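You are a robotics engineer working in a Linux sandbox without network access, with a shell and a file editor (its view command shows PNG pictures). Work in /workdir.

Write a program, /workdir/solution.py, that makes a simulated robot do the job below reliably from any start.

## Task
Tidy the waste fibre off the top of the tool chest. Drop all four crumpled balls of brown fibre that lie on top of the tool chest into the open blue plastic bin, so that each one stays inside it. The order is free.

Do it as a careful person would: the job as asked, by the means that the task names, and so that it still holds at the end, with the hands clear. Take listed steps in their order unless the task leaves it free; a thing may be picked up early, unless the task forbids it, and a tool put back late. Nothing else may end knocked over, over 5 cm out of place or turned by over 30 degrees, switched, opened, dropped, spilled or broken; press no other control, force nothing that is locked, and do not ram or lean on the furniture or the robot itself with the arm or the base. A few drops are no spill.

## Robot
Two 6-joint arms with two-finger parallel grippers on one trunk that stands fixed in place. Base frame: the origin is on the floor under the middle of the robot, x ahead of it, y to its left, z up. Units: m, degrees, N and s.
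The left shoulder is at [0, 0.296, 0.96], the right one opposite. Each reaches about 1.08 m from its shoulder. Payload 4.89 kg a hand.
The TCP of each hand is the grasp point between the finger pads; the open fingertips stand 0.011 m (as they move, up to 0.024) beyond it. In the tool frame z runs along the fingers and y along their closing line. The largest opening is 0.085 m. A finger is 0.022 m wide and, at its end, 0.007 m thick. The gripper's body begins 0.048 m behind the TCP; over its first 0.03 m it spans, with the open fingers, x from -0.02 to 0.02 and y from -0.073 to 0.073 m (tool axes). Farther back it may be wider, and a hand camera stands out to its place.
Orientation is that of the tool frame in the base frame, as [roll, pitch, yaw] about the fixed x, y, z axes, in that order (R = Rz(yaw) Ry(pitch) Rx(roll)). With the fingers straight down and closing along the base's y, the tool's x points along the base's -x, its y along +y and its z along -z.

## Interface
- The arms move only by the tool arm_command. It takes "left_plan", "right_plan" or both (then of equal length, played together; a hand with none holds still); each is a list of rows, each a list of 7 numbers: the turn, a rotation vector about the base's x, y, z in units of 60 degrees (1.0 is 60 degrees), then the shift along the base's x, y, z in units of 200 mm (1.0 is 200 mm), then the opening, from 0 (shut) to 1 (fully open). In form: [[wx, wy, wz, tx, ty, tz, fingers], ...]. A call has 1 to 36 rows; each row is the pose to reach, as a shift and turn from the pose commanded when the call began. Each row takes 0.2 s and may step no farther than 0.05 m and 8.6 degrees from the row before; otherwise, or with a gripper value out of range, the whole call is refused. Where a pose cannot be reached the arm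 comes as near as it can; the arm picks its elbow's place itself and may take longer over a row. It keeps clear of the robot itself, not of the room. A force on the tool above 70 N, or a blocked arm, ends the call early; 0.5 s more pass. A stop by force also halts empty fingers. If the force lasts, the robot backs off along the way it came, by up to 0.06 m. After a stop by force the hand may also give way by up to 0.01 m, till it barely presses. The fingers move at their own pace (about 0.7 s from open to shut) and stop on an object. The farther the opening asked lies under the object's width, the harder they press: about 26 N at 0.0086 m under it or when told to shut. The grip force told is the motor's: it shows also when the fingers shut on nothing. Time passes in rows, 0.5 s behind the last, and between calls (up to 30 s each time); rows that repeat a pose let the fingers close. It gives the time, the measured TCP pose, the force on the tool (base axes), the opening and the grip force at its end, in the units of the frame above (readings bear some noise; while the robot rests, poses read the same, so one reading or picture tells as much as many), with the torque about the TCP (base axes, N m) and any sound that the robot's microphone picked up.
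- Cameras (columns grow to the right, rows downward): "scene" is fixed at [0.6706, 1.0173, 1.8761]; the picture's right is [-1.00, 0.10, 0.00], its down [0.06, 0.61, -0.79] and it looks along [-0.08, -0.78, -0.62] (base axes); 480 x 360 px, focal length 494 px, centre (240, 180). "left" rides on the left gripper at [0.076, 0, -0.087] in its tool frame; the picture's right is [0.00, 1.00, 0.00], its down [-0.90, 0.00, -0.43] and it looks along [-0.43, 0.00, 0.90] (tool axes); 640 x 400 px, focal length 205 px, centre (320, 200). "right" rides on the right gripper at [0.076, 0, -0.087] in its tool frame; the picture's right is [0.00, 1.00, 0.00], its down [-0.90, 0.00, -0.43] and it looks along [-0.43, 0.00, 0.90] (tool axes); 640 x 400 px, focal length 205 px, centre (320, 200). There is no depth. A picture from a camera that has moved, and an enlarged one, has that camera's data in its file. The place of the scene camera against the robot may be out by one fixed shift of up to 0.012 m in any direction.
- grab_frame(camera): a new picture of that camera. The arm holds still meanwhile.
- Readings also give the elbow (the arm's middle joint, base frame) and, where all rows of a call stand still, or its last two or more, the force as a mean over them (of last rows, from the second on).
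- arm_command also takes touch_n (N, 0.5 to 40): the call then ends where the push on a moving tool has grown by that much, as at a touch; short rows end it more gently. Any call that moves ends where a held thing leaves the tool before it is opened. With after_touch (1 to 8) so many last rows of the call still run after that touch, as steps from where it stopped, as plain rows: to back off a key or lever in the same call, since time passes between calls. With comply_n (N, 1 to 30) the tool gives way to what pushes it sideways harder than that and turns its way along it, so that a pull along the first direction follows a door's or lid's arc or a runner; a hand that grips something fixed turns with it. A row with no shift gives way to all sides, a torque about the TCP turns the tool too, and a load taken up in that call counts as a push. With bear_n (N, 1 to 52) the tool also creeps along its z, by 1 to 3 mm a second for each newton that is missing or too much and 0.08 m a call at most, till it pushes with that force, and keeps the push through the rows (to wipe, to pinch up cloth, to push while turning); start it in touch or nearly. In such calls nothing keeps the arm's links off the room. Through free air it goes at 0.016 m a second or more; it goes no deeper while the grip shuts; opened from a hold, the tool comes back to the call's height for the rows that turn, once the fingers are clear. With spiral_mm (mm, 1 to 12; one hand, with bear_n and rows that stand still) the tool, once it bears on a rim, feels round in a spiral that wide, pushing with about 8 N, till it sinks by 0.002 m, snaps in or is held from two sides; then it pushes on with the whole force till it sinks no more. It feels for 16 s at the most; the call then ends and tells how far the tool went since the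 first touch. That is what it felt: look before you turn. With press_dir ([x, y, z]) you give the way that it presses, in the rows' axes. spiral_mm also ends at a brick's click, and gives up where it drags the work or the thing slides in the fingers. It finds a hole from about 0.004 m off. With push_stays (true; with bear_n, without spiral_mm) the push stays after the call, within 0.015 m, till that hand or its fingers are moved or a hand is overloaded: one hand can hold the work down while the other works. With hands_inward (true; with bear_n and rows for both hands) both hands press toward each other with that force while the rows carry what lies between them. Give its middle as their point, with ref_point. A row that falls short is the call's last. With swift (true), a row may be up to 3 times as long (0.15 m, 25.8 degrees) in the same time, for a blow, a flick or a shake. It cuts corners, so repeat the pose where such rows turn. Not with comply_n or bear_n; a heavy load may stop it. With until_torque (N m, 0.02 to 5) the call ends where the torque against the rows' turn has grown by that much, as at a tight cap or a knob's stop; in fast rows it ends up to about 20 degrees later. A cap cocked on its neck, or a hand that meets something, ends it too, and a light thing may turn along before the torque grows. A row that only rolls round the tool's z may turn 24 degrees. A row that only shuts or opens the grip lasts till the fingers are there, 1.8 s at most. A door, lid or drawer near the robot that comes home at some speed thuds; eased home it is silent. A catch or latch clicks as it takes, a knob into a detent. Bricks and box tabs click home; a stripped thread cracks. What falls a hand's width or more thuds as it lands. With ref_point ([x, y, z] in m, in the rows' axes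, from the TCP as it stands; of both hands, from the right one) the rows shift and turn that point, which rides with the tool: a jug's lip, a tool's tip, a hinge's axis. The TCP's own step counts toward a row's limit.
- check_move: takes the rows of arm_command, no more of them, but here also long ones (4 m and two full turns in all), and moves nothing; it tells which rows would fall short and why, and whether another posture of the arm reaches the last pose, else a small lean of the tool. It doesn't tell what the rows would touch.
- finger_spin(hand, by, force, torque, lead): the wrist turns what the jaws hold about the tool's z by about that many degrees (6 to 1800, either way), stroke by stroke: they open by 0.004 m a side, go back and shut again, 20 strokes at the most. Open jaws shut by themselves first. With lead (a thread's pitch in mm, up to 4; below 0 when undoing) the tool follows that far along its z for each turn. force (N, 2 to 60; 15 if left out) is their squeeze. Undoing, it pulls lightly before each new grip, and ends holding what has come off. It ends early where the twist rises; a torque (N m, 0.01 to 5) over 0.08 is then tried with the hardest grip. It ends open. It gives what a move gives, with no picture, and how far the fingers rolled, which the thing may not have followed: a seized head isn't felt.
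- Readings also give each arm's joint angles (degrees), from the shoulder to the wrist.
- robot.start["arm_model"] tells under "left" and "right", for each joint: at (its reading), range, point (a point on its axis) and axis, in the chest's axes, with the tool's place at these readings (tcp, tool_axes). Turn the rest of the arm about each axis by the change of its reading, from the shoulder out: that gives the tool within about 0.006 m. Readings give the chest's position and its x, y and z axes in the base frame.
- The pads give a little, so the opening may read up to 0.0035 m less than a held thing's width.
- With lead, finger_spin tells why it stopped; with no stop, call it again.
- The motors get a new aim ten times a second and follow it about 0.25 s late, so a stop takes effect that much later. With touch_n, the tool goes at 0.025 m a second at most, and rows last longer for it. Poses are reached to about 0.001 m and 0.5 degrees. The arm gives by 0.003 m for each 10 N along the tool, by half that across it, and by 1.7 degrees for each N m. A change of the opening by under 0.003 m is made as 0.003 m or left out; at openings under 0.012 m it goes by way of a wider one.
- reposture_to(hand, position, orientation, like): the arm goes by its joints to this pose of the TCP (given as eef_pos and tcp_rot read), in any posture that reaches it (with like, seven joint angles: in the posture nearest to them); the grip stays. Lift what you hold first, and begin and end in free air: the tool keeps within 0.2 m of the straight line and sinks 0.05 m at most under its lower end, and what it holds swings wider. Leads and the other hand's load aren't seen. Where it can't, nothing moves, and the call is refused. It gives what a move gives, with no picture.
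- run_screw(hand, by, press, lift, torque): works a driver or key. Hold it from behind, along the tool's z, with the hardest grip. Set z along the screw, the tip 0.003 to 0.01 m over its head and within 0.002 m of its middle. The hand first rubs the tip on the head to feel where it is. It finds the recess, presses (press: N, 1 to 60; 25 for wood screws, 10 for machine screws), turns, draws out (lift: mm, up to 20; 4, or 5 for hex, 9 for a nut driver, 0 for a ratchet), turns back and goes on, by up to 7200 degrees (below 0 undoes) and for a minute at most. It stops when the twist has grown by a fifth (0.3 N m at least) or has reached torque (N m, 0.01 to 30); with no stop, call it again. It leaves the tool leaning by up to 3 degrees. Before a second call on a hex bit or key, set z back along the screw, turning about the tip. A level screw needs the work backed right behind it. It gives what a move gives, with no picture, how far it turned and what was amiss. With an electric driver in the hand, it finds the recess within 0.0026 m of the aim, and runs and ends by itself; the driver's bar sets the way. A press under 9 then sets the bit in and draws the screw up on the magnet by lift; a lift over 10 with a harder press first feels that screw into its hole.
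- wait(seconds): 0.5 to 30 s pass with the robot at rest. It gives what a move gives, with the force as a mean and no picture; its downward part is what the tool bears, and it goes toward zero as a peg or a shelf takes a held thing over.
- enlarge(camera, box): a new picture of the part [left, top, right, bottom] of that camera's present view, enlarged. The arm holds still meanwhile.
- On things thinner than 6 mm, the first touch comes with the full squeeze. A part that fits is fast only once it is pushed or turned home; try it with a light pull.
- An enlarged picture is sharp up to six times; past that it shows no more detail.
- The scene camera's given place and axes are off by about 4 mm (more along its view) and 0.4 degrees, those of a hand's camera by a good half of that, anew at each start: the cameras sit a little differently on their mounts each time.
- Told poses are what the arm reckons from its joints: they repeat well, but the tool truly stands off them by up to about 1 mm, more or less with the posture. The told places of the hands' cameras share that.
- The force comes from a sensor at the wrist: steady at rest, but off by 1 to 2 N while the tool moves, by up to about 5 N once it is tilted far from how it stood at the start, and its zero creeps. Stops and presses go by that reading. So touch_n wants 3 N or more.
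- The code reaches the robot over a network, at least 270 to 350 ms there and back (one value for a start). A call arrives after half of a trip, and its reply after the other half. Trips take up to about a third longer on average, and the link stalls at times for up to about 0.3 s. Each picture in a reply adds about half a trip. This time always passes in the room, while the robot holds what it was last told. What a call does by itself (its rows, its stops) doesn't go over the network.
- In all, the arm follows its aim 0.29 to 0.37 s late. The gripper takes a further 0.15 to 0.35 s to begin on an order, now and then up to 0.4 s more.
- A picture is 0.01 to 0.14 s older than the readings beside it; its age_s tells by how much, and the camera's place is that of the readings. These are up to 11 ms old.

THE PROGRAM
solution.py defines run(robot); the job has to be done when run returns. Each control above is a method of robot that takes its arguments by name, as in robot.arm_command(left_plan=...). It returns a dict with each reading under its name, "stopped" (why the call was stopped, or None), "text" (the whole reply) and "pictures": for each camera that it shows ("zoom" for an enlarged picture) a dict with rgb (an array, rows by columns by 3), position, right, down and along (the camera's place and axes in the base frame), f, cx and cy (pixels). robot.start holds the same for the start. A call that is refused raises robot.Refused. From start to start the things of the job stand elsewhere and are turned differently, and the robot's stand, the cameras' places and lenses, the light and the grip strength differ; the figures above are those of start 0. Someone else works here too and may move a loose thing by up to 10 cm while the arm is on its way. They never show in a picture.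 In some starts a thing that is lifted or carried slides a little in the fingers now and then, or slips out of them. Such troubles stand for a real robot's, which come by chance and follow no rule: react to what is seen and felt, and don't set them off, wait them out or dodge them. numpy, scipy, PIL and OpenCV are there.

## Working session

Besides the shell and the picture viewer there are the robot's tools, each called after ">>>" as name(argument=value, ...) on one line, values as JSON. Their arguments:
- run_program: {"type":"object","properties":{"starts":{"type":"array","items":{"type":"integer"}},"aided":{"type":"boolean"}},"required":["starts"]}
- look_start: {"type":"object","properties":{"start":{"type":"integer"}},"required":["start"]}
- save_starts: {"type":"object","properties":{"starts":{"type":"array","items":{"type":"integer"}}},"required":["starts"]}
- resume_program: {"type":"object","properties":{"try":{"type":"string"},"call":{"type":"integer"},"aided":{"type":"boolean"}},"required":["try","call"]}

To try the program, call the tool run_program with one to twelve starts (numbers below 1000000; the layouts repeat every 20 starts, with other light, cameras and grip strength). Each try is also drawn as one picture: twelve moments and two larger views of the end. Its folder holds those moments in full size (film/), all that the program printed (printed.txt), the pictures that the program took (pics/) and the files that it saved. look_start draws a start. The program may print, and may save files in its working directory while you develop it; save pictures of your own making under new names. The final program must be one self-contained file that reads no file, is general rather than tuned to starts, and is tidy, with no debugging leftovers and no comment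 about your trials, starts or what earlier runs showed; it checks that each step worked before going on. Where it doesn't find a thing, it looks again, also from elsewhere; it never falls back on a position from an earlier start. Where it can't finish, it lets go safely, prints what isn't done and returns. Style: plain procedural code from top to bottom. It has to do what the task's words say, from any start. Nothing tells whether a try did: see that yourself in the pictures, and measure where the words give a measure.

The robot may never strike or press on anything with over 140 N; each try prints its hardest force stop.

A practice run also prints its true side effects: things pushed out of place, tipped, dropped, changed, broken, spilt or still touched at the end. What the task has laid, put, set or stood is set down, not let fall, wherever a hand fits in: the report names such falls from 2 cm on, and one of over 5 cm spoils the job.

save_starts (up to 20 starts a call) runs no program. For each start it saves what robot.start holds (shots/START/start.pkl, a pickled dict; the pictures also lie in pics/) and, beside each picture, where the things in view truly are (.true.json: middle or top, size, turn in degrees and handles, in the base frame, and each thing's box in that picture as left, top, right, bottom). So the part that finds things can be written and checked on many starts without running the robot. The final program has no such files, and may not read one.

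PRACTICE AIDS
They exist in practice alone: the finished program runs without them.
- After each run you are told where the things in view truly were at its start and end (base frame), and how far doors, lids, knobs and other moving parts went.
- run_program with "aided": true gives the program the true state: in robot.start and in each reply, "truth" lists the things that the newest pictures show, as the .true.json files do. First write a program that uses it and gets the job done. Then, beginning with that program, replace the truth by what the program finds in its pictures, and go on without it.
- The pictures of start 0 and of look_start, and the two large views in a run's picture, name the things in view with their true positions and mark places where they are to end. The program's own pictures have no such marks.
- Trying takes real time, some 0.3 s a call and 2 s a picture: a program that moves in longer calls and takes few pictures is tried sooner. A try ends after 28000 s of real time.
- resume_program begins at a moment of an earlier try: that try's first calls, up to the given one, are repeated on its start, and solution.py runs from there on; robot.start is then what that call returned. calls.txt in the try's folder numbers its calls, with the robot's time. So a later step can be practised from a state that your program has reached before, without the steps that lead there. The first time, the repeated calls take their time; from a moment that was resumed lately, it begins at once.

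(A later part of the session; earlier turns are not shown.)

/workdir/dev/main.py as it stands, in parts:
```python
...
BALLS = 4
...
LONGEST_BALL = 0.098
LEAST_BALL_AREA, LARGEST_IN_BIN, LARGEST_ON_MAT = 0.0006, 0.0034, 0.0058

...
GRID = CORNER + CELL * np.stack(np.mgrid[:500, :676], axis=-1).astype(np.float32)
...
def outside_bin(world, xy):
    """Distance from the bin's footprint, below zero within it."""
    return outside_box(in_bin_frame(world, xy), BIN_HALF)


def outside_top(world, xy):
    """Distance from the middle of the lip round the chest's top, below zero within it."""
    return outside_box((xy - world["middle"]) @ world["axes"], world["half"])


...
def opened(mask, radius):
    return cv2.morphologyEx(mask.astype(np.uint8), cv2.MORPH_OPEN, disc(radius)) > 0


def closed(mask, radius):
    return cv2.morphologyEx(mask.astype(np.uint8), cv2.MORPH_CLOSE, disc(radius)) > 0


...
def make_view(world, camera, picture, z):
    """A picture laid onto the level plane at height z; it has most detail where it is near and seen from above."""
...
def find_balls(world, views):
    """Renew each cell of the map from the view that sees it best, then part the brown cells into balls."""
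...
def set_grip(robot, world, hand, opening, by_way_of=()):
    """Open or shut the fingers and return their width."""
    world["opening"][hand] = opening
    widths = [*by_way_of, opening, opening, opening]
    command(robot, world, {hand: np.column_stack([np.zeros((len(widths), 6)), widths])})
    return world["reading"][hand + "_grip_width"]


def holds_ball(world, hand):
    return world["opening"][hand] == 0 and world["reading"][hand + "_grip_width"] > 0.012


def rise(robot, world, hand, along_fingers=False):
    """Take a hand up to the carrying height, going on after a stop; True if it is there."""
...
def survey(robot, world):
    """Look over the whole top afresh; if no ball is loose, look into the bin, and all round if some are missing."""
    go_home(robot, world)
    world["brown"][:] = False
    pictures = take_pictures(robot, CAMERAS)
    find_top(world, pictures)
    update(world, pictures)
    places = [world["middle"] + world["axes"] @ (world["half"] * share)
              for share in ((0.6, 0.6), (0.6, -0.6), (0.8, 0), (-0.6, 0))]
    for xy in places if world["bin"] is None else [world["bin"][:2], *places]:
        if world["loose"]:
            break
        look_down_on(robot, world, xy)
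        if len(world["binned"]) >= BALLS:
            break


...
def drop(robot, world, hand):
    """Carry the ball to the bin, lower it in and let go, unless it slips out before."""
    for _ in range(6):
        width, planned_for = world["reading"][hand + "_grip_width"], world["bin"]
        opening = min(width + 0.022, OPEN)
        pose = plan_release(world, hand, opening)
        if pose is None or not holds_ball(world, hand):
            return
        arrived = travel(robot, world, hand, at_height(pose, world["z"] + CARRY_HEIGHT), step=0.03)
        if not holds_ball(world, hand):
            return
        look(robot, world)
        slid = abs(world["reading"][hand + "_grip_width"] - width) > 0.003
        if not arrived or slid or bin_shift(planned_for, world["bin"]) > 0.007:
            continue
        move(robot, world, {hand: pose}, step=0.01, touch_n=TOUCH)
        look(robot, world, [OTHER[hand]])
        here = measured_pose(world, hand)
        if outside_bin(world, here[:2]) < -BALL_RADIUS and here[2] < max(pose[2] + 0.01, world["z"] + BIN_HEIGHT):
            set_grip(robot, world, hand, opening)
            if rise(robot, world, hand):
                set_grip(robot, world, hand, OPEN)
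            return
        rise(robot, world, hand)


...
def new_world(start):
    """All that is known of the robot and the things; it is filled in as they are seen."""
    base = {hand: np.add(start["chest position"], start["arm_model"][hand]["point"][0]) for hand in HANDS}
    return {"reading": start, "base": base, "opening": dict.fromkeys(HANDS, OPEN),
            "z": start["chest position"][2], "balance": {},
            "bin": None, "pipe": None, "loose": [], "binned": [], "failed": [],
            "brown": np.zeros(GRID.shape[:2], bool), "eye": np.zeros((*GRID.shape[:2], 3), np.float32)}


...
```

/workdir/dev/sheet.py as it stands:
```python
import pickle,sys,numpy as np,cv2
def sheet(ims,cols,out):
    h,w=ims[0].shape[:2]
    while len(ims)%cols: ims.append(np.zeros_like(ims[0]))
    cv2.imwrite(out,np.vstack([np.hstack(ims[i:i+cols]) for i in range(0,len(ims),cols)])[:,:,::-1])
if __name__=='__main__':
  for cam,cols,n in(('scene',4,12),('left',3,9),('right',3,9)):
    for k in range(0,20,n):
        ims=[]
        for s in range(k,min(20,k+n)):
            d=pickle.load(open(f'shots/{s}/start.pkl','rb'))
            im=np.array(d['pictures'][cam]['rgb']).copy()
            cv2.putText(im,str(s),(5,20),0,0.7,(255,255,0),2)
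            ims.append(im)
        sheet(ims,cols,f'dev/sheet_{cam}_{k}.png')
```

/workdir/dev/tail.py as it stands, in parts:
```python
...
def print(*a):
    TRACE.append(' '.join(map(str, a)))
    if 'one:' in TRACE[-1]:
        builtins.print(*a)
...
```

View /workdir/runs/009_start504/film.png

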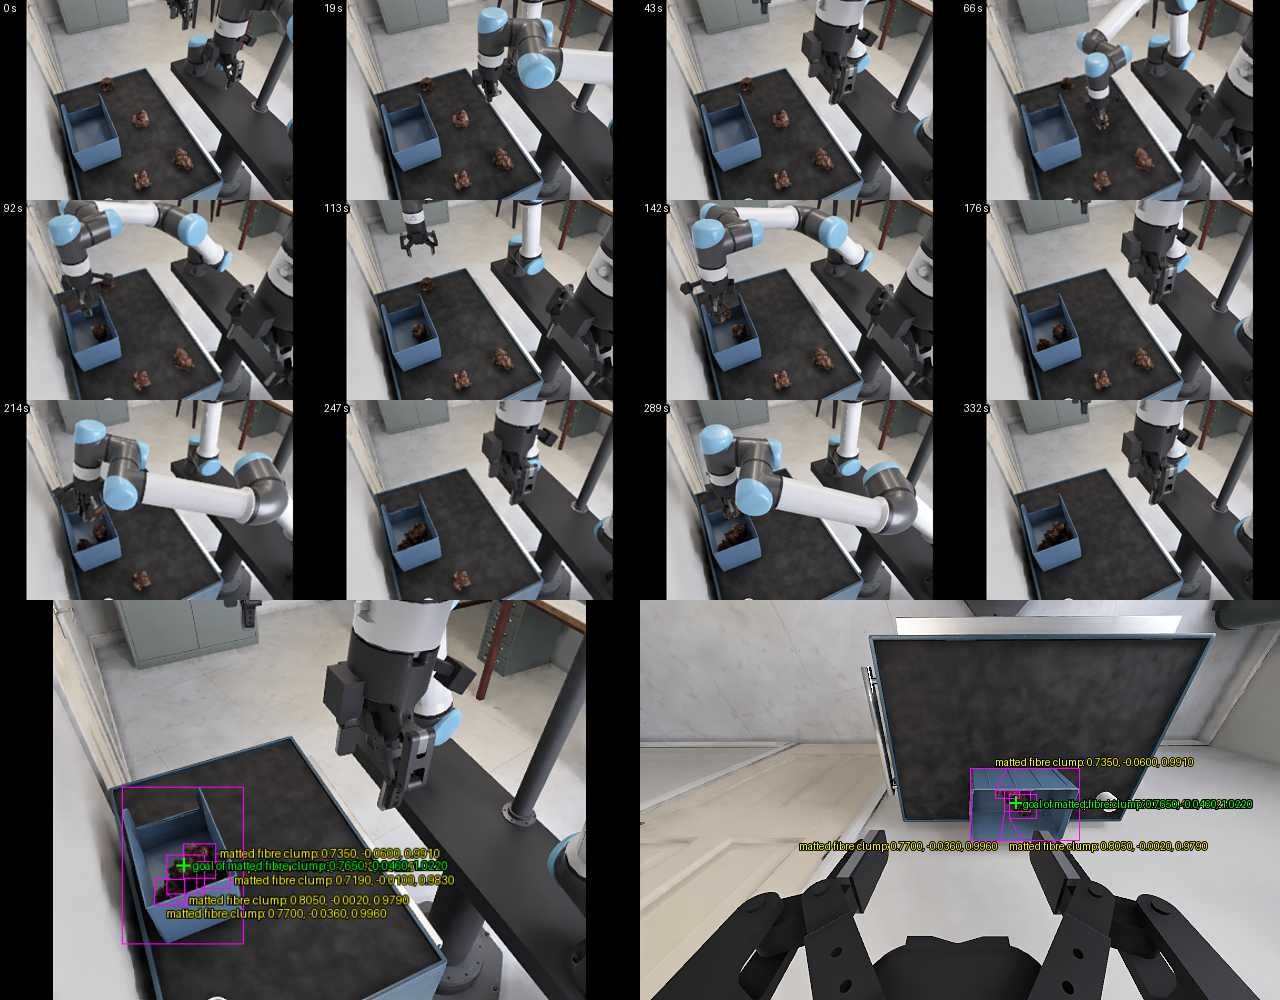

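```bash
cd /workdir && cat dev/t7.py; python - <<'E'
import pickle,numpy as np,cv2
L=pickle.load(open('runs/009_start1009/log.pkl','rb'))
p=L[5]['pics']['left']['rgb']; q=L[4]['pics']['left']['rgb']
cv2.imwrite('dev/x.png',np.vstack([q,p])[...,::-1])
E
```

```text
# show the views and the map of some looks of a run (replayed)
import numpy as np,cv2,sys,pickle
sys.path.insert(0,'dev')
import main as S
from sheet import sheet
L=pickle.load(open(sys.argv[1]+'/log.pkl','rb'))
want=[int(a) for a in sys.argv[2:]]
brown=np.zeros(S.GRID.shape[:2],bool); eye=np.zeros((*S.GRID.shape[:2],3),np.float32)
ims=[]
def px(xy): return tuple(((np.array(xy[:2])-S.CORNER)/S.CELL).astype(int)[::-1].tolist())
for i,l in enumerate(L[:max(want)+1]):
    if i<min(want)-8: continue
    w=dict(l['world'],brown=brown,eye=eye)
    if min(w['reading'][h+'_eef_pos'][2] for h in S.HANDS)>1.39: brown[:]=False
    S.update(w,l['pics'])
    if i not in want: continue
    row=[]
    for c in ('left','right','scene'):
        a=np.zeros((500,676,3),np.uint8)
        if c in l['pics']:
            v=S.make_view(w,c,l['pics'][c],w['z']+S.BALL_MIDDLE)
            a=np.clip(v['rgb']*1.5,0,255).astype(np.uint8); a[~v['seen']]=a[~v['seen']]//2+np.uint8([0,50,0])
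            if w['bin'] is not None:
                cv2.drawContours(a,cv2.findContours(S.silhouette(v,S.bin_faces(w,w['bin'])),cv2.RETR_LIST,cv2.CHAIN_APPROX_NONE)[0],-1,(255,255,0),1)
        row.append(a)
    row.append(np.dstack([brown*200,brown*120,(S.outside_bin(w,S.GRID)<0)*160]).astype(np.uint8))
    for a in row:
        for b in w['loose']+w['binned']: cv2.drawMarker(a,px(b['xy']),(255,0,0),cv2.MARKER_CROSS,8)
        for t in l['truth']:
            if 'clump' in t['name']: cv2.circle(a,px(t['centre']),3,(0,255,0))
        if w['pipe'] is not None: cv2.circle(a,px(w['pipe']),10,(255,0,255))
    ims+=[np.ascontiguousarray(a[60:390,130:570]) for a in row]
    cv2.putText(ims[-1],str(i),(5,20),0,0.7,(255,255,255),2)
sheet(ims,4,'dev/t7.png')
```

View /workdir/dev/x.png

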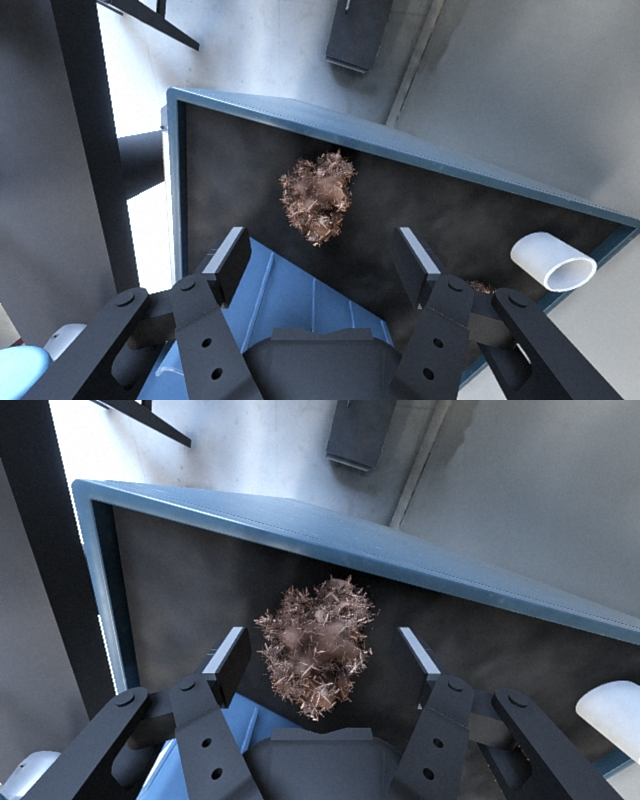

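```bash
cd /workdir && python dev/t7.py runs/009_start1009 3 4 5 6 && python - <<'E'
import pickle,numpy as np,cv2,sys
sys.path.insert(0,'dev')
import main as S
L=pickle.load(open('runs/009_start1009/log.pkl','rb'))
print(L[5]['world']['balance'])
for i in range(0,12):
    l=L[i]; w=l['world']
    for c,p in l['pics'].items():
        v=S.make_view(w,c,p,w['z']+S.BALL_MIDDLE)
        m=(np.linalg.norm(S.GRID-[0.543,0.257],axis=2)<0.015)&v['seen']
        mat=v['seen']&~v['blue']&(S.outside_top(w,S.GRID)<-0.03)&(v['steepness']>0.5)
        if m.sum()<20: continue
        r,g,b=v['rgb'][m].T
        mr,mg,mb=np.median(v['rgb'][mat],axis=0) if mat.any() else (0,0,0)
        print(i,c,'ball',v['rgb'][m].mean(0).round(),'warm %.3f ruddy %.3f'%(np.median((r-b)/(r+b+12)),np.median((r-g)/(r+g+12))),'brown %.2f'%v['brown'][m].mean(),'mat',np.round([mr,mg,mb],1))
E
```

```text
{'left': array([1.0076672 , 1.0076392 , 0.98503697], dtype=float32), 'right': array([0.98626995, 1.0170499 , 0.99716526], dtype=float32), 'scene': array([0.9491741, 1.0181001, 1.0370961], dtype=float32)}
0 left ball [96. 75. 66.] warm 0.176 ruddy 0.118 brown 1.00 mat [53.6 53.8 53.9]
0 right ball [78. 83. 91.] warm -0.110 ruddy -0.050 brown 0.23 mat [41.1 41.3 41.2]
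0 scene ball [58. 45. 40.] warm 0.170 ruddy 0.115 brown 0.99 mat [41.7 41.6 41.7]
1 left ball [92. 72. 64.] warm 0.173 ruddy 0.117 brown 1.00 mat [48.2 48.6 49. ]
1 scene ball [77. 61. 54.] warm 0.169 ruddy 0.115 brown 0.98 mat [48.3 48.3 48.4]
2 left ball [103.  82.  73.] warm 0.161 ruddy 0.110 brown 1.00 mat [51.9 52.  52.1]
2 right ball [ 74.  89. 103.] warm -0.207 ruddy -0.119 brown 0.03 mat [42.4 42.5 42.5]
2 scene ball [60. 46. 41.] warm 0.169 ruddy 0.117 brown 0.98 mat [41.6 41.6 41.7]
3 left ball [106.  84.  75.] warm 0.171 ruddy 0.114 brown 1.00 mat [51.9 53.4 55.1]
3 right ball [ 68.  91. 110.] warm -0.219 ruddy -0.132 brown 0.00 mat [37.8 37.9 37.6]
3 scene ball [72. 57. 50.] warm 0.165 ruddy 0.111 brown 0.99 mat [47.6 47.5 47.1]
4 left ball [97. 77. 70.] warm 0.150 ruddy 0.111 brown 0.93 mat [46.  47.2 48.9]
4 right ball [ 73.  98. 118.] warm -0.218 ruddy -0.132 brown 0.00 mat [41.3 41.2 41.2]
5 left ball [86. 71. 68.] warm 0.109 ruddy 0.090 brown 0.44 mat [67.1 65.3 65.5]
6 left ball [88. 68. 60.] warm 0.177 ruddy 0.117 brown 1.00 mat [50.8 50.9 50.9]
6 right ball [66. 80. 94.] warm -0.211 ruddy -0.121 brown 0.03 mat [38.9 39.  39. ]
6 scene ball [60. 46. 41.] warm 0.168 ruddy 0.114 brown 0.98 mat [41.7 41.8 41.8]
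7 left ball [100.  78.  70.] warm 0.170 ruddy 0.116 brown 1.00 mat [57.5 57.7 57.8]
7 right ball [ 68.  91. 112.] warm -0.230 ruddy -0.134 brown 0.00 mat [41.8 41.8 41.4]
7 scene ball [77. 61. 54.] warm 0.163 ruddy 0.110 brown 0.99 mat [55.4 55.3 55.1]
8 left ball [100.  78.  70.] warm 0.166 ruddy 0.117 brown 1.00 mat [52.5 52.8 53.1]
10 left ball [87. 69. 63.] warm 0.150 ruddy 0.107 brown 1.00 mat [49.5 50.  50.2]
10 scene ball [66. 53. 47.] warm 0.161 ruddy 0.111 brown 0.99 mat [53.7 53.7 53.5]
11 left ball [83. 67. 60.] warm 0.146 ruddy 0.105 brown 1.00 mat [50.  50.5 50.6]
11 scene ball [67. 53. 47.] warm 0.165 ruddy 0.111 brown 0.99 mat [53.8 53.7 53.5]
```

View /workdir/dev/t7.png

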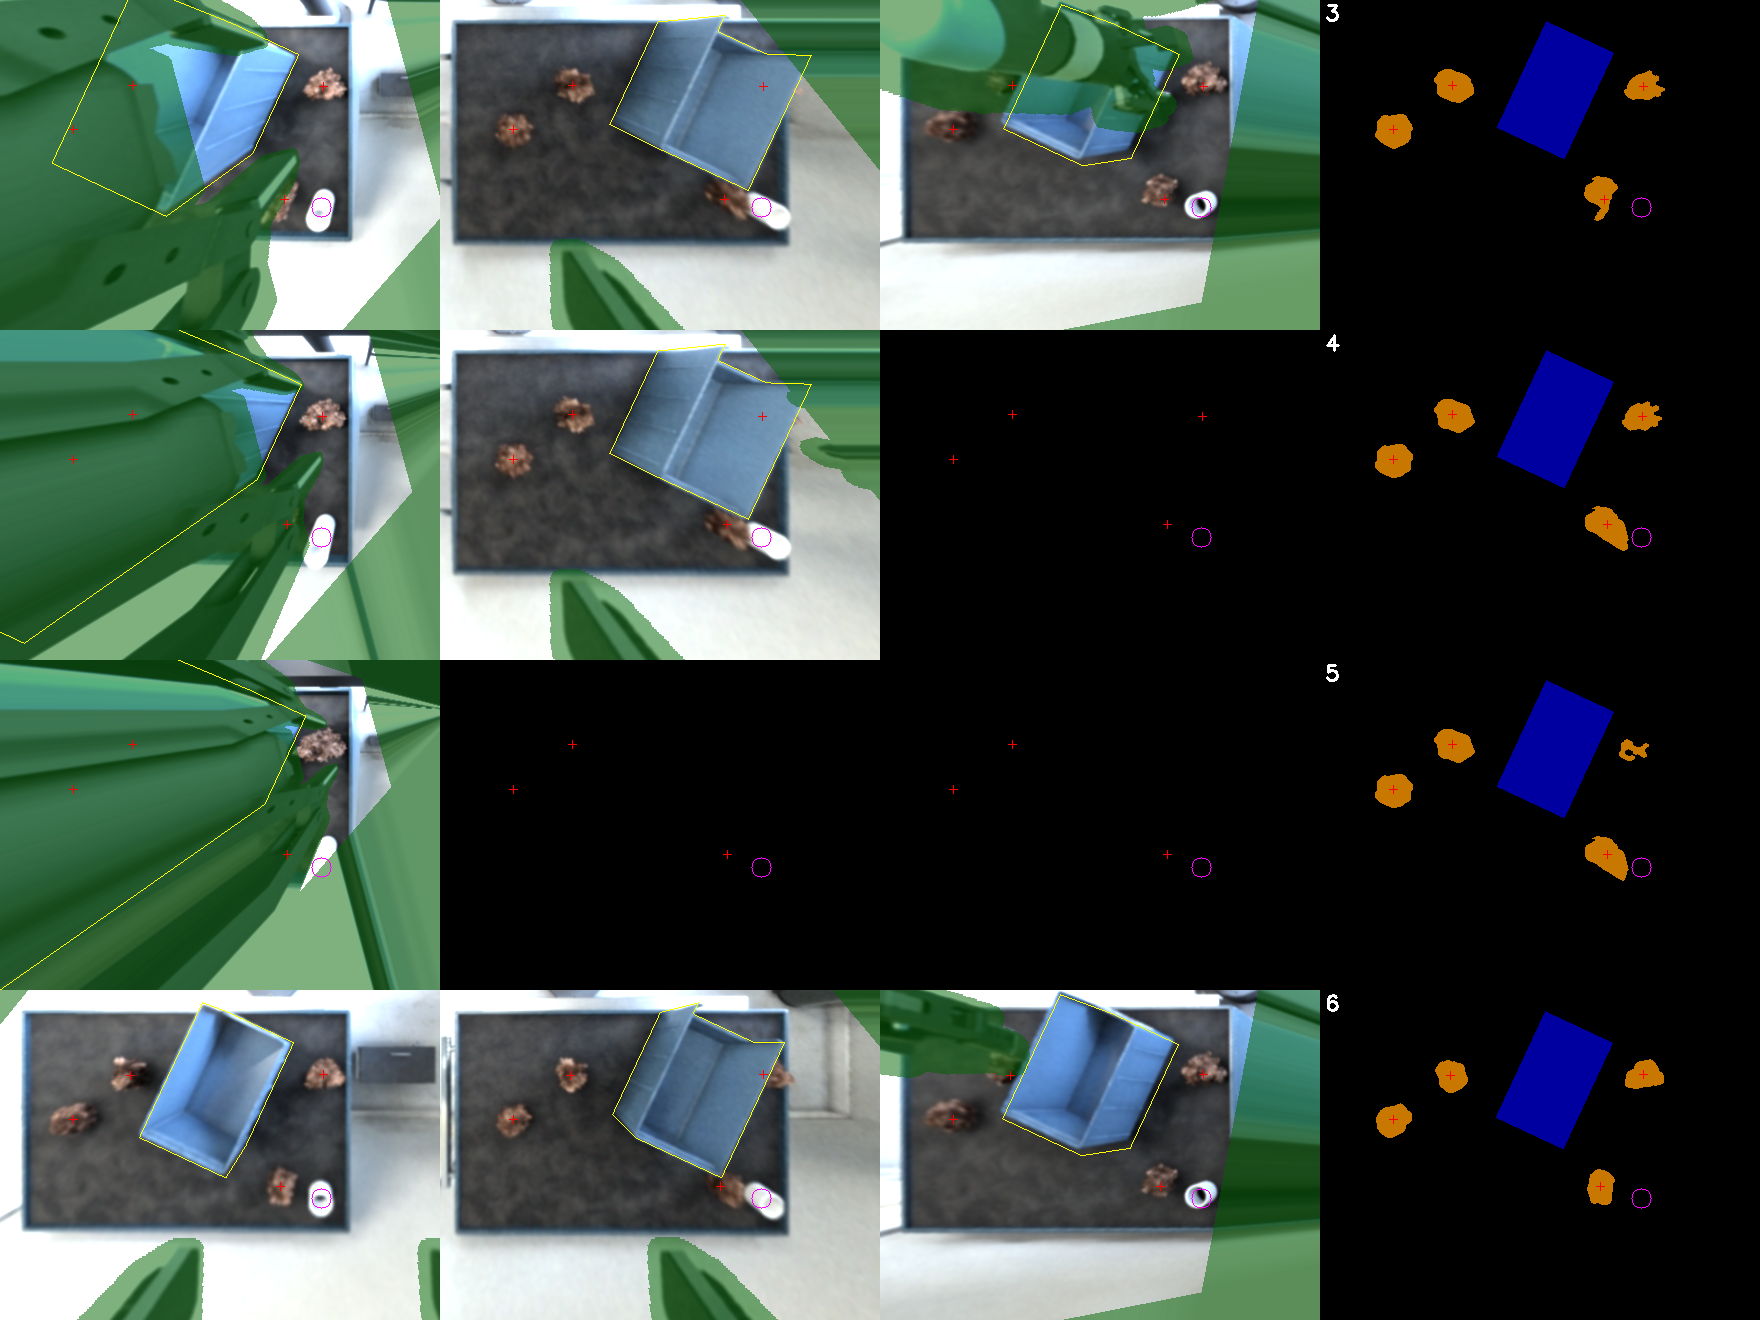

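```bash
cd /workdir && cat > dev/col.py <<'E'
import pickle,numpy as np,cv2,sys,glob,os
sys.path.insert(0,'dev')
import main as S
runs=[d for d in sorted(glob.glob('runs/00[5-9]_*')) if os.path.exists(d+'/log.pkl')]
part=int(sys.argv[1]); runs=runs[part::2]
out=[]
for d in runs:
    L=pickle.load(open(d+'/log.pkl','rb'))
    for i,l in enumerate(L[:-1]):
        w=l['world']
        after=L[i+1]['world']
        if after['bin'] is None: continue
        for c,p in l['pics'].items():
            try: v=S.make_view(w,c,p,w['z']+S.BALL_MIDDLE)
            except Exception as e: print(d,e); break
            r,g,b=np.moveaxis(v['rgb'],-1,0)
            warm=(r-b)/(r+b+12); rud=(r-g)/(r+g+12)
            region=v['seen']&(S.outside_top(w,S.GRID)<0.02)
            loose=S.opened(S.closed((warm>0.05)&(rud>0.04),2),3)&region
            n,lab,st,ce=cv2.connectedComponentsWithStats(loose.astype(np.uint8))
            for k in range(1,n):
                if st[k,4]*4e-6<0.0004: continue
                m=lab==k
                xy=S.GRID[m].mean(0)
                balls=[bb['xy'] for ww in (w,after) for bb in ww['loose']+ww['binned']]
                dist=min([np.linalg.norm(xy-bb) for bb in balls],default=1)
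                out.append((d,i,c,xy,st[k,4]*4e-6,dist,np.percentile(warm[m],[25,50]),np.percentile(rud[m],[25,50]),v['brown'][m].mean(),v['steepness'][m].mean(),S.outside_bin(after,xy),S.outside_top(w,xy)))
pickle.dump(out,open(f'dev/col{part}.pkl','wb'))
E
(timeout 560 python dev/col.py 0 & timeout 560 python dev/col.py 1; wait); ls -la dev/col*.pkl
```

```text
Traceback (most recent call last):
  File "/workdir/dev/col.py", line 9, in <module>
    for i,l in enumerate(L[:-1]):
                         ~^^^^^
KeyError: slice(None, -1, None)
Traceback (most recent call last):
  File "/workdir/dev/col.py", line 9, in <module>
    for i,l in enumerate(L[:-1]):
                         ~^^^^^
KeyError: slice(None, -1, None)
ls: cannot access 'dev/col*.pkl': No such file or directory
```

```bash
cd /workdir && sed -i "s/runs\/00\[5-9\]_\*/runs\/00[6-9]_*/" dev/col.py && (timeout 560 python dev/col.py 0 & timeout 560 python dev/col.py 1; wait); ls -la dev/col*.pkl
```

```text
-rw-r--r-- 1 agent agent 685169 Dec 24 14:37 dev/col0.pkl
-rw-r--r-- 1 agent agent 637538 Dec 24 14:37 dev/col1.pkl
```

```bash
cd /workdir && python - <<'E'
import pickle,numpy as np,cv2
o=pickle.load(open('dev/col0.pkl','rb'))+pickle.load(open('dev/col1.pkl','rb'))
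print(len(o))
img=np.full((700,1000,3),255,np.uint8)
def px(w,r): return int(w*3000+30),int(670-r*3500)
for d,i,c,xy,a,dist,w,r,fr,st,ob,ot in o:
    col=(0,160,0) if dist<0.04 and ob>0 else (255,0,0) if ob<=0 else (0,0,255)
    cv2.circle(img,px(w[1],r[1]),2,col,-1)
cv2.line(img,px(.11,0),px(.11,.2),(0,0,0)); cv2.line(img,px(0,.06),px(.3,.06),(0,0,0))
for t in np.arange(0,.31,.05): cv2.putText(img,'%.2f'%t,px(t,0),0,.4,(0,0,0)); cv2.putText(img,'%.2f'%t,px(0,t),0,.4,(0,0,0))
cv2.imwrite('dev/x.png',img)
ball=[x for x in o if x[5]<0.04 and x[10]>0]
print('low ball fractions'); 
for x in sorted(ball,key=lambda x:x[8])[:25]: print(x[0],x[1],x[2],x[3].round(3),'a%.0f'%(x[4]*1e4),x[6].round(3),x[7].round(3),'fr%.2f st%.2f ot%.3f'%(x[8],x[9],x[11]))
non=[x for x in o if x[5]>=0.04 and x[10]>0 and x[8]<0.5]
print('non', len(non))
for x in sorted(non,key=lambda x:-x[4])[:40]: print(x[0],x[1],x[2],x[3].round(3),'a%.0f'%(x[4]*1e4),x[6].round(3),x[7].round(3),'fr%.2f st%.2f ot%.3f'%(x[8],x[9],x[11]))
E
```

```text
5031
low ball fractions
runs/009_start1009 5 left [0.542 0.252] a47 [0.081 0.097] [0.069 0.081] fr0.32 st0.76 ot-0.061
runs/009_start1009 8 left [ 0.534 -0.127] a20 [0.083 0.1  ] [0.071 0.086] fr0.36 st0.67 ot-0.121
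runs/007_start13 15 left [0.853 0.121] a5 [0.08  0.105] [0.052 0.066] fr0.46 st0.71 ot-0.060
runs/007_start13 6 left [0.852 0.121] a6 [0.081 0.108] [0.054 0.073] fr0.47 st0.71 ot-0.061
runs/007_start13 4 left [0.854 0.12 ] a5 [0.089 0.114] [0.057 0.07 ] fr0.52 st0.71 ot-0.059
runs/009_start1009 17 left [0.539 0.259] a40 [0.093 0.113] [0.076 0.087] fr0.54 st0.94 ot-0.054
runs/007_start13 3 left [0.855 0.117] a4 [0.085 0.115] [0.058 0.077] fr0.54 st0.71 ot-0.059
runs/009_start807 14 right [0.601 0.233] a4 [0.078 0.112] [0.055 0.075] fr0.54 st0.62 ot-0.120
runs/007_start1 20 right [ 0.834 -0.124] a5 [0.085 0.121] [0.06  0.084] fr0.56 st0.74 ot-0.128
runs/009_start1009 17 scene [0.531 0.257] a43 [0.092 0.117] [0.076 0.089] fr0.58 st0.90 ot-0.055
runs/007_start1 1 right [ 0.831 -0.124] a4 [0.092 0.128] [0.059 0.082] fr0.59 st0.74 ot-0.128
runs/009_start605 2 scene [0.543 0.249] a25 [0.092 0.119] [0.068 0.079] fr0.59 st0.58 ot-0.027
runs/008_start22 18 scene [ 0.688 -0.176] a7 [0.091 0.125] [0.06  0.081] fr0.59 st0.78 ot-0.091
runs/007_start1 6 right [ 0.834 -0.124] a5 [0.092 0.13 ] [0.064 0.084] fr0.60 st0.74 ot-0.127
runs/007_start1 7 right [ 0.834 -0.125] a5 [0.09  0.128] [0.065 0.089] fr0.60 st0.74 ot-0.128
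runs/009_start1009 15 left [ 0.627 -0.246] a56 [0.101 0.117] [0.078 0.091] fr0.60 st0.59 ot-0.113
runs/009_start605 0 scene [0.544 0.241] a25 [0.093 0.12 ] [0.067 0.081] fr0.60 st0.57 ot-0.028
runs/007_start1 11 right [ 0.834 -0.124] a5 [0.09  0.131] [0.06  0.089] fr0.61 st0.74 ot-0.128
runs/007_start1 22 right [ 0.834 -0.124] a5 [0.094 0.13 ] [0.06  0.083] fr0.61 st0.74 ot-0.128
runs/007_start1 4 right [ 0.834 -0.124] a5 [0.094 0.132] [0.063 0.087] fr0.61 st0.74 ot-0.128
runs/007_start1 3 right [ 0.834 -0.123] a5 [0.09 0.13] [0.064 0.089] fr0.61 st0.74 ot-0.128
runs/009_start1009 18 left [0.539 0.259] a40 [0.098 0.123] [0.078 0.091] fr0.62 st0.94 ot-0.054
runs/008_start25 13 right [ 0.621 -0.206] a4 [0.093 0.128] [0.064 0.081] fr0.62 st0.68 ot-0.060
runs/009_start1009 11 left [0.539 0.258] a40 [0.096 0.122] [0.076 0.09 ] fr0.62 st0.94 ot-0.054
runs/007_start13 7 left [0.855 0.116] a4 [0.096 0.125] [0.057 0.076] fr0.62 st0.71 ot-0.058
non 17
runs/008_start22 14 right [ 0.932 -0.194] a14 [0.101 0.104] [0.043 0.044] fr0.00 st0.74 ot0.012
runs/008_start22 8 right [ 0.932 -0.19 ] a13 [0.103 0.106] [0.042 0.044] fr0.00 st0.74 ot0.012
runs/009_start706 1 scene [ 0.759 -0.084] a12 [0.059 0.065] [0.04  0.045] fr0.00 st0.80 ot-0.157
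runs/008_start22 0 right [ 0.928 -0.196] a11 [0.102 0.104] [0.042 0.044] fr0.00 st0.74 ot0.012
runs/008_start22 2 right [ 0.931 -0.203] a11 [0.102 0.105] [0.042 0.044] fr0.00 st0.74 ot0.012
runs/008_start22 20 right [ 0.933 -0.197] a10 [0.104 0.106] [0.042 0.044] fr0.00 st0.74 ot0.012
runs/009_start706 2 scene [ 0.585 -0.107] a9 [0.059 0.066] [0.04  0.045] fr0.00 st0.79 ot-0.116
runs/009_start706 22 scene [ 0.602 -0.119] a8 [0.06  0.069] [0.043 0.046] fr0.00 st0.80 ot-0.134
runs/008_start22 26 right [ 0.93  -0.214] a8 [0.105 0.107] [0.042 0.044] fr0.00 st0.74 ot0.010
runs/009_start706 28 scene [ 0.598 -0.105] a7 [0.064 0.074] [0.041 0.045] fr0.00 st0.80 ot-0.129
runs/009_start706 2 scene [ 0.625 -0.137] a7 [0.063 0.068] [0.037 0.042] fr0.00 st0.82 ot-0.123
runs/009_start706 14 scene [ 0.663 -0.115] a6 [0.058 0.064] [0.039 0.043] fr0.00 st0.81 ot-0.145
runs/008_start22 26 right [ 0.931 -0.167] a5 [0.102 0.106] [0.042 0.043] fr0.00 st0.74 ot0.011
runs/009_start706 14 scene [ 0.631 -0.135] a5 [0.058 0.066] [0.036 0.042] fr0.00 st0.82 ot-0.125
runs/009_start706 21 scene [ 0.681 -0.091] a4 [0.065 0.072] [0.043 0.046] fr0.00 st0.80 ot-0.170
runs/007_start13 16 left [0.853 0.123] a4 [0.083 0.104] [0.053 0.068] fr0.41 st0.71 ot-0.061
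runs/009_start706 2 scene [ 0.749 -0.173] a4 [0.056 0.06 ] [0.042 0.045] fr0.00 st0.85 ot-0.087
```

View /workdir/dev/x.png

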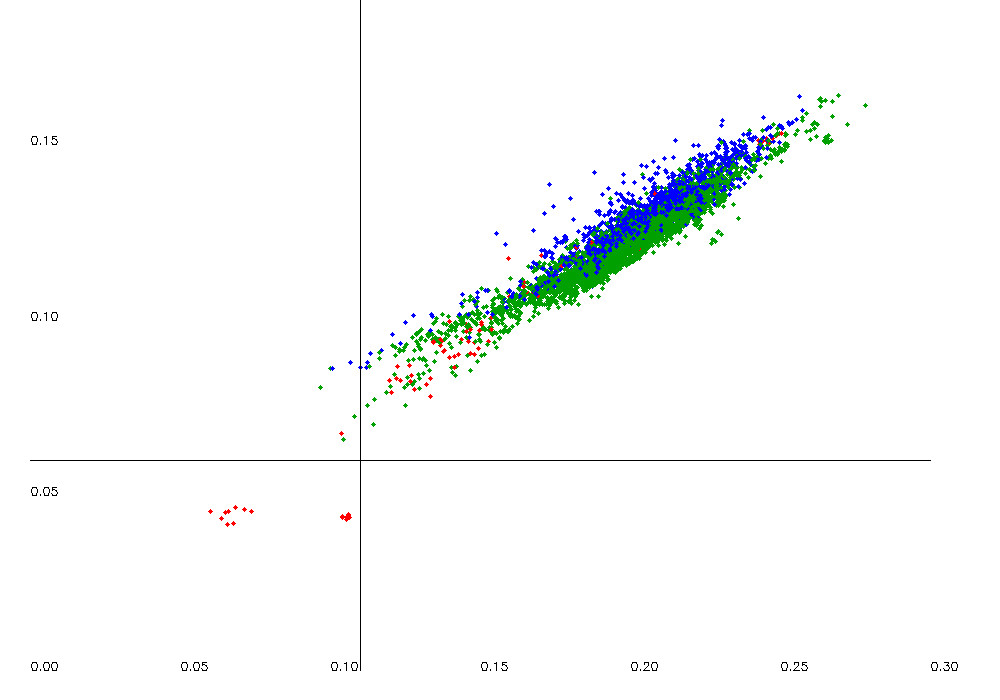

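```bash
cd /workdir && cat dev/t9.py; cat > dev/col2.py <<'E'
# replay of find_balls with other colour thresholds
import pickle,numpy as np,cv2,sys,glob,os
sys.path.insert(0,'dev')
import main as S
runs=[d for d in sorted(glob.glob(sys.argv[2])) if os.path.exists(d+'/log.pkl')]
part=int(sys.argv[1]); runs=runs[part::2]
TH=[(0.11,0.06),(0.08,0.06),(0.08,0.065),(0.07,0.068)]
out=[]
for d in runs:
    L=pickle.load(open(d+'/log.pkl','rb'))
    maps=[(np.zeros(S.GRID.shape[:2],bool),np.zeros((*S.GRID.shape[:2],3),np.float32)) for t in TH]
    for i,l in enumerate(L):
        w=dict(l['world'])
        after=L[min(i+1,len(L)-1)]['world']
        w['bin']=after['bin']
        views=[S.make_view(w,c,p,w['z']+S.BALL_MIDDLE) for c,p in l['pics'].items()]
        home=min(w['reading'][h+'_eef_pos'][2] for h in S.HANDS)>1.39
        res=[]
        for (tw,tr),(brown,eye) in zip(TH,maps):
            if home: brown[:]=False
            for h in S.HANDS:
                if S.holds_ball(w,h) and i and not S.holds_ball(L[i-1]['world'],h):
                    brown[np.linalg.norm(S.GRID-L[i-1]['world']['reading'][h+'_eef_pos'][:2],axis=2)<0.045]=False
            for v in views:
                r,g,b=np.moveaxis(v['rgb'],-1,0)
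                v['brown']=((r-b)/(r+b+12)>tw)&((r-g)/(r+g+12)>tr)
            ww=dict(w,brown=brown,eye=eye); S.find_balls(ww,views)
            res.append((ww['loose'],ww['binned']))
        out.append(dict(run=d,i=i,home=home,cams=''.join(c[0] for c in l['pics']),res=res,truth=l['truth'],held=any(S.holds_ball(w,h) for h in S.HANDS),last=i==len(L)-1))
pickle.dump(out,open(f'dev/col{part}.pkl','wb'))
E
(timeout 570 python dev/col2.py 0 'runs/00[6-9]_*' & timeout 570 python dev/col2.py 1 'runs/00[6-9]_*'; wait); ls -la dev/col*.pkl
```

```text
# replay bin and pipe fits over runs
import numpy as np,cv2,sys,pickle,glob
sys.path.insert(0,'dev')
import main as S
np.set_printoptions(precision=3,suppress=True,linewidth=200)
E=[]
for d in sys.argv[1:]:
    L=pickle.load(open(d+'/log.pkl','rb')); pipe=bin_=None; out=[]; P=[]
    for i,l in enumerate(L):
        w=dict(l['world'],pipe=pipe,bin=bin_)
        vs=[S.make_view(w,c,p,w['z']+S.BALL_MIDDLE) for c,p in l['pics'].items() if c!='scene']
        S.find_bin(w,vs); S.find_pipe(w,vs)
        if pipe is not None and np.linalg.norm(w['pipe']-pipe)>0.012: out.append(f"PIPE{i}{w['pipe'][:2]}")
        pipe,bin_=w['pipe'],w['bin']
        tb=[x for x in l['truth'] if x['name']=='parts bin']
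        if tb:
            e=1000*(bin_[:2]-tb[0]['centre'][:2]); a=(bin_[2]-tb[0]['yaw']+180)%360-180
            E.append((*e,(a+90)%180-90,abs(a)>90))
            if np.linalg.norm(e)>8 or abs(a)>3.5: out.append(f"{i}{''.join(c[0] for c in l['pics'])}{e.round().astype(int)}{a:.0f}")
    print(d,pipe,*out,flush=True)
E=np.array(E); print('mean',E.mean(0),'sd',E.std(0),'max',np.abs(E).max(0))
-rw-r--r-- 1 agent agent 1957332 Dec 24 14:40 dev/col0.pkl
-rw-r--r-- 1 agent agent 1787044 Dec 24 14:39 dev/col1.pkl
```

```bash
cd /workdir && cat > dev/col3.py <<'E'
import pickle,numpy as np,collections
o=pickle.load(open('dev/col0.pkl','rb'))+pickle.load(open('dev/col1.pkl','rb'))
n=len(o[0]['res'])
for k in range(n):
    c=collections.Counter(); err=[]; la=[]; ba=[]; ll=[]; bad=[]
    for x in o:
        lo,bi=x['res'][k]
        tot=len(lo)+len(bi)+x['held']
        c[('home' if x['home'] else 'other',tot)]+=1
        if x['last']: c[('last',len(bi))]+=1
        if (x['home'] and tot!=4) or (x['last'] and len(bi)!=4) or len(lo)>len(x['res'][0][0]): bad.append((x['run'][5:],x['i'],len(lo),len(bi)))
        T=np.array([t['centre'][:2] for t in x['truth'] if 'clump' in t['name']]).reshape(-1,2)
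        if len(T) and x['home']:
            err+=[np.linalg.norm(T-b['xy'],axis=1).min() for b in lo]
        la+=[b['area'] for b in lo]; ba+=[b['area'] for b in bi]; ll+=[4*np.sqrt(np.linalg.eigvalsh(b['spread']).max()) for b in lo]
    print(k,sorted(c.items()))
    print('  err',np.percentile(err,[50,90,99,100]).round(4),'loose area',(np.percentile(la,[0,1,50,99,100])*1e4).round(),'bin area',(np.percentile(ba,[0,1,50,90,99,100])*1e4).round(),'len',np.percentile(ll,[50,99,100]).round(3))
    print('  ',bad)
E
python dev/col3.py
```

```text
0 [(('home', 3), 10), (('home', 4), 178), (('last', 4), 31), (('other', 3), 13), (('other', 4), 684), (('other', 5), 59), (('other', 6), 3), (('other', 7), 3)]
  err [0.0046 0.0097 0.0127 0.0165] loose area [ 7. 18. 35. 45. 49.] bin area [ 6.  7. 24. 29. 32. 34.] len [0.073 0.092 0.098]
   [('008_start30', 28, 0, 3), ('009_start1009', 19, 2, 1), ('009_start1009', 32, 0, 3), ('009_start504', 21, 1, 2), ('009_start504', 27, 0, 3), ('009_start908', 29, 0, 3), ('007_start19', 26, 0, 3), ('008_start22', 20, 1, 2), ('008_start27', 26, 0, 3), ('009_start807', 29, 0, 3)]
1 [(('home', 3), 6), (('home', 4), 181), (('home', 5), 1), (('last', 4), 31), (('other', 3), 10), (('other', 4), 677), (('other', 5), 69), (('other', 6), 3), (('other', 7), 3)]
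  err [0.0045 0.0095 0.0124 0.017 ] loose area [ 8. 19. 36. 47. 52.] bin area [ 6.  8. 25. 30. 33. 35.] len [0.075 0.093 0.097]
   [('008_start30', 28, 0, 3), ('008_start49', 13, 3, 1), ('008_start49', 14, 3, 1), ('009_start1009', 5, 4, 0), ('009_start1217', 14, 3, 1), ('009_start504', 21, 1, 2), ('009_start504', 27, 0, 3), ('009_start706', 4, 5, 0), ('009_start706', 5, 5, 0), ('009_start908', 29, 0, 3), ('007_start13', 14, 2, 3), ('007_start19', 26, 0, 3), ('009_start1110', 19, 2, 2), ('009_start1110', 20, 2, 2), ('009_start807', 29, 0, 3)]
2 [(('home', 3), 6), (('home', 4), 181), (('home', 5), 1), (('last', 4), 31), (('other', 3), 10), (('other', 4), 681), (('other', 5), 65), (('other', 6), 3), (('other', 7), 3)]
  err [0.0046 0.0095 0.0124 0.0169] loose area [ 8. 19. 36. 46. 50.] bin area [ 6.  8. 25. 30. 33. 35.] len [0.074 0.093 0.098]
   [('008_start30', 28, 0, 3), ('009_start1009', 5, 4, 0), ('009_start1217', 14, 3, 1), ('009_start504', 21, 1, 2), ('009_start504', 27, 0, 3), ('009_start706', 4, 5, 0), ('009_start706', 5, 5, 0), ('009_start908', 29, 0, 3), ('007_start13', 14, 2, 3), ('007_start19', 26, 0, 3), ('009_start807', 29, 0, 3)]
3 [(('home', 3), 6), (('home', 4), 181), (('home', 5), 1), (('last', 4), 31), (('other', 3), 9), (('other', 4), 681), (('other', 5), 66), (('other', 6), 3), (('other', 7), 3)]
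  err [0.0045 0.0094 0.0124 0.0168] loose area [ 8. 20. 35. 46. 50.] bin area [ 6.  8. 25. 30. 33. 35.] len [0.074 0.093 0.098]
   [('008_start30', 28, 0, 3), ('009_start1009', 5, 4, 0), ('009_start504', 21, 1, 2), ('009_start504', 27, 0, 3), ('009_start908', 29, 0, 3), ('007_start13', 14, 2, 3), ('007_start19', 26, 0, 3), ('009_start807', 29, 0, 3)]
```

```bash
cd /workdir && sed -i 's/return (warm > 0.11) \& (ruddy > 0.06), warm < -0.15/return (warm > 0.07) \& (ruddy > 0.068), warm < -0.15/' dev/main.py && grep -n "ruddy >" dev/main.py && python dev/t7.py runs/007_start13 14 && cp dev/t7.png dev/x.png && python dev/t7.py runs/009_start706 2 4 5 && python - <<'E'
import cv2,numpy as np
a=cv2.imread('dev/x.png');b=cv2.imread('dev/t7.png'); cv2.imwrite('dev/x.png',np.vstack([a,b]))
E
```

```text
299:    return (warm > 0.07) & (ruddy > 0.068), warm < -0.15
```

View /workdir/dev/x.png

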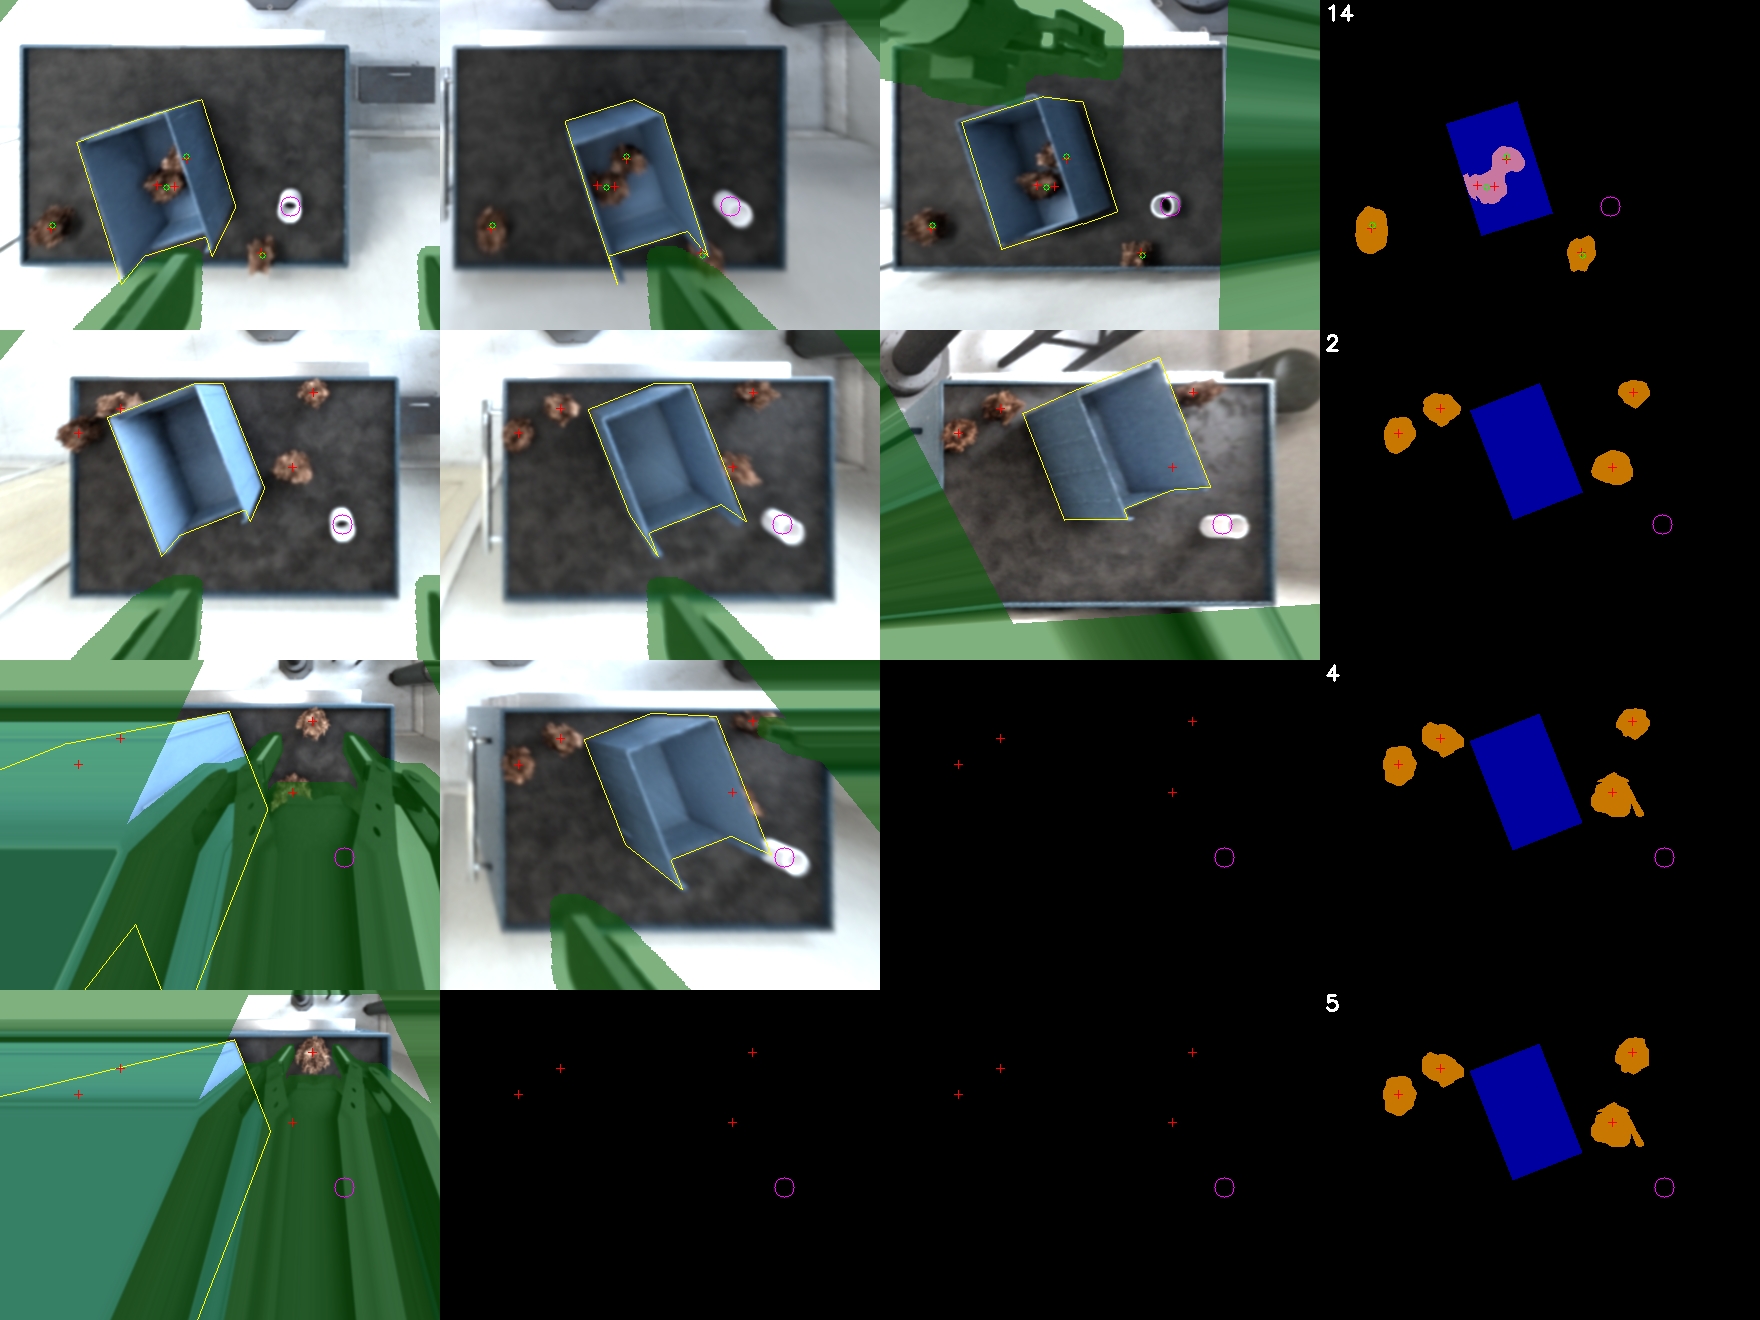

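```bash
cd /workdir && python - <<'E'
s=open('dev/main.py').read()
s=s.replace("0.0006, 0.0034, 0.0058","0.0006, 0.0035, 0.0058")
s=s.replace('''        if len(world["binned"]) >= BALLS:
            break
''','''        if min(len(world["binned"]), world["dropped"]) >= BALLS:
            break
''')
s=s.replace('''            set_grip(robot, world, hand, opening)
            if rise(robot, world, hand):''','''            world["dropped"] += holds_ball(world, hand)
            set_grip(robot, world, hand, opening)
            if rise(robot, world, hand):''')
s=s.replace('''"loose": [], "binned": [], "failed": [],''','''"loose": [], "binned": [], "dropped": 0, "failed": [],''')
open('dev/main.py','w').write(s)
E
cat > dev/inject.py <<'E'

# ======== dev only: make the first release plan fail, to exercise set_down
_plan_release = plan_release
_count = [0]
def plan_release(*a):
    _count[0] += 1
    return None if _count[0] == 1 else _plan_release(*a)
E
cat dev/main.py dev/inject.py dev/tail.py > solution.py && python -m py_compile solution.py && grep -n dropped dev/main.py
```

```text
812:        if min(len(world["binned"]), world["dropped"]) >= BALLS:
938:            world["dropped"] += holds_ball(world, hand)
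989:            "bin": None, "pipe": None, "loose": [], "binned": [], "dropped": 0, "failed": [],
```

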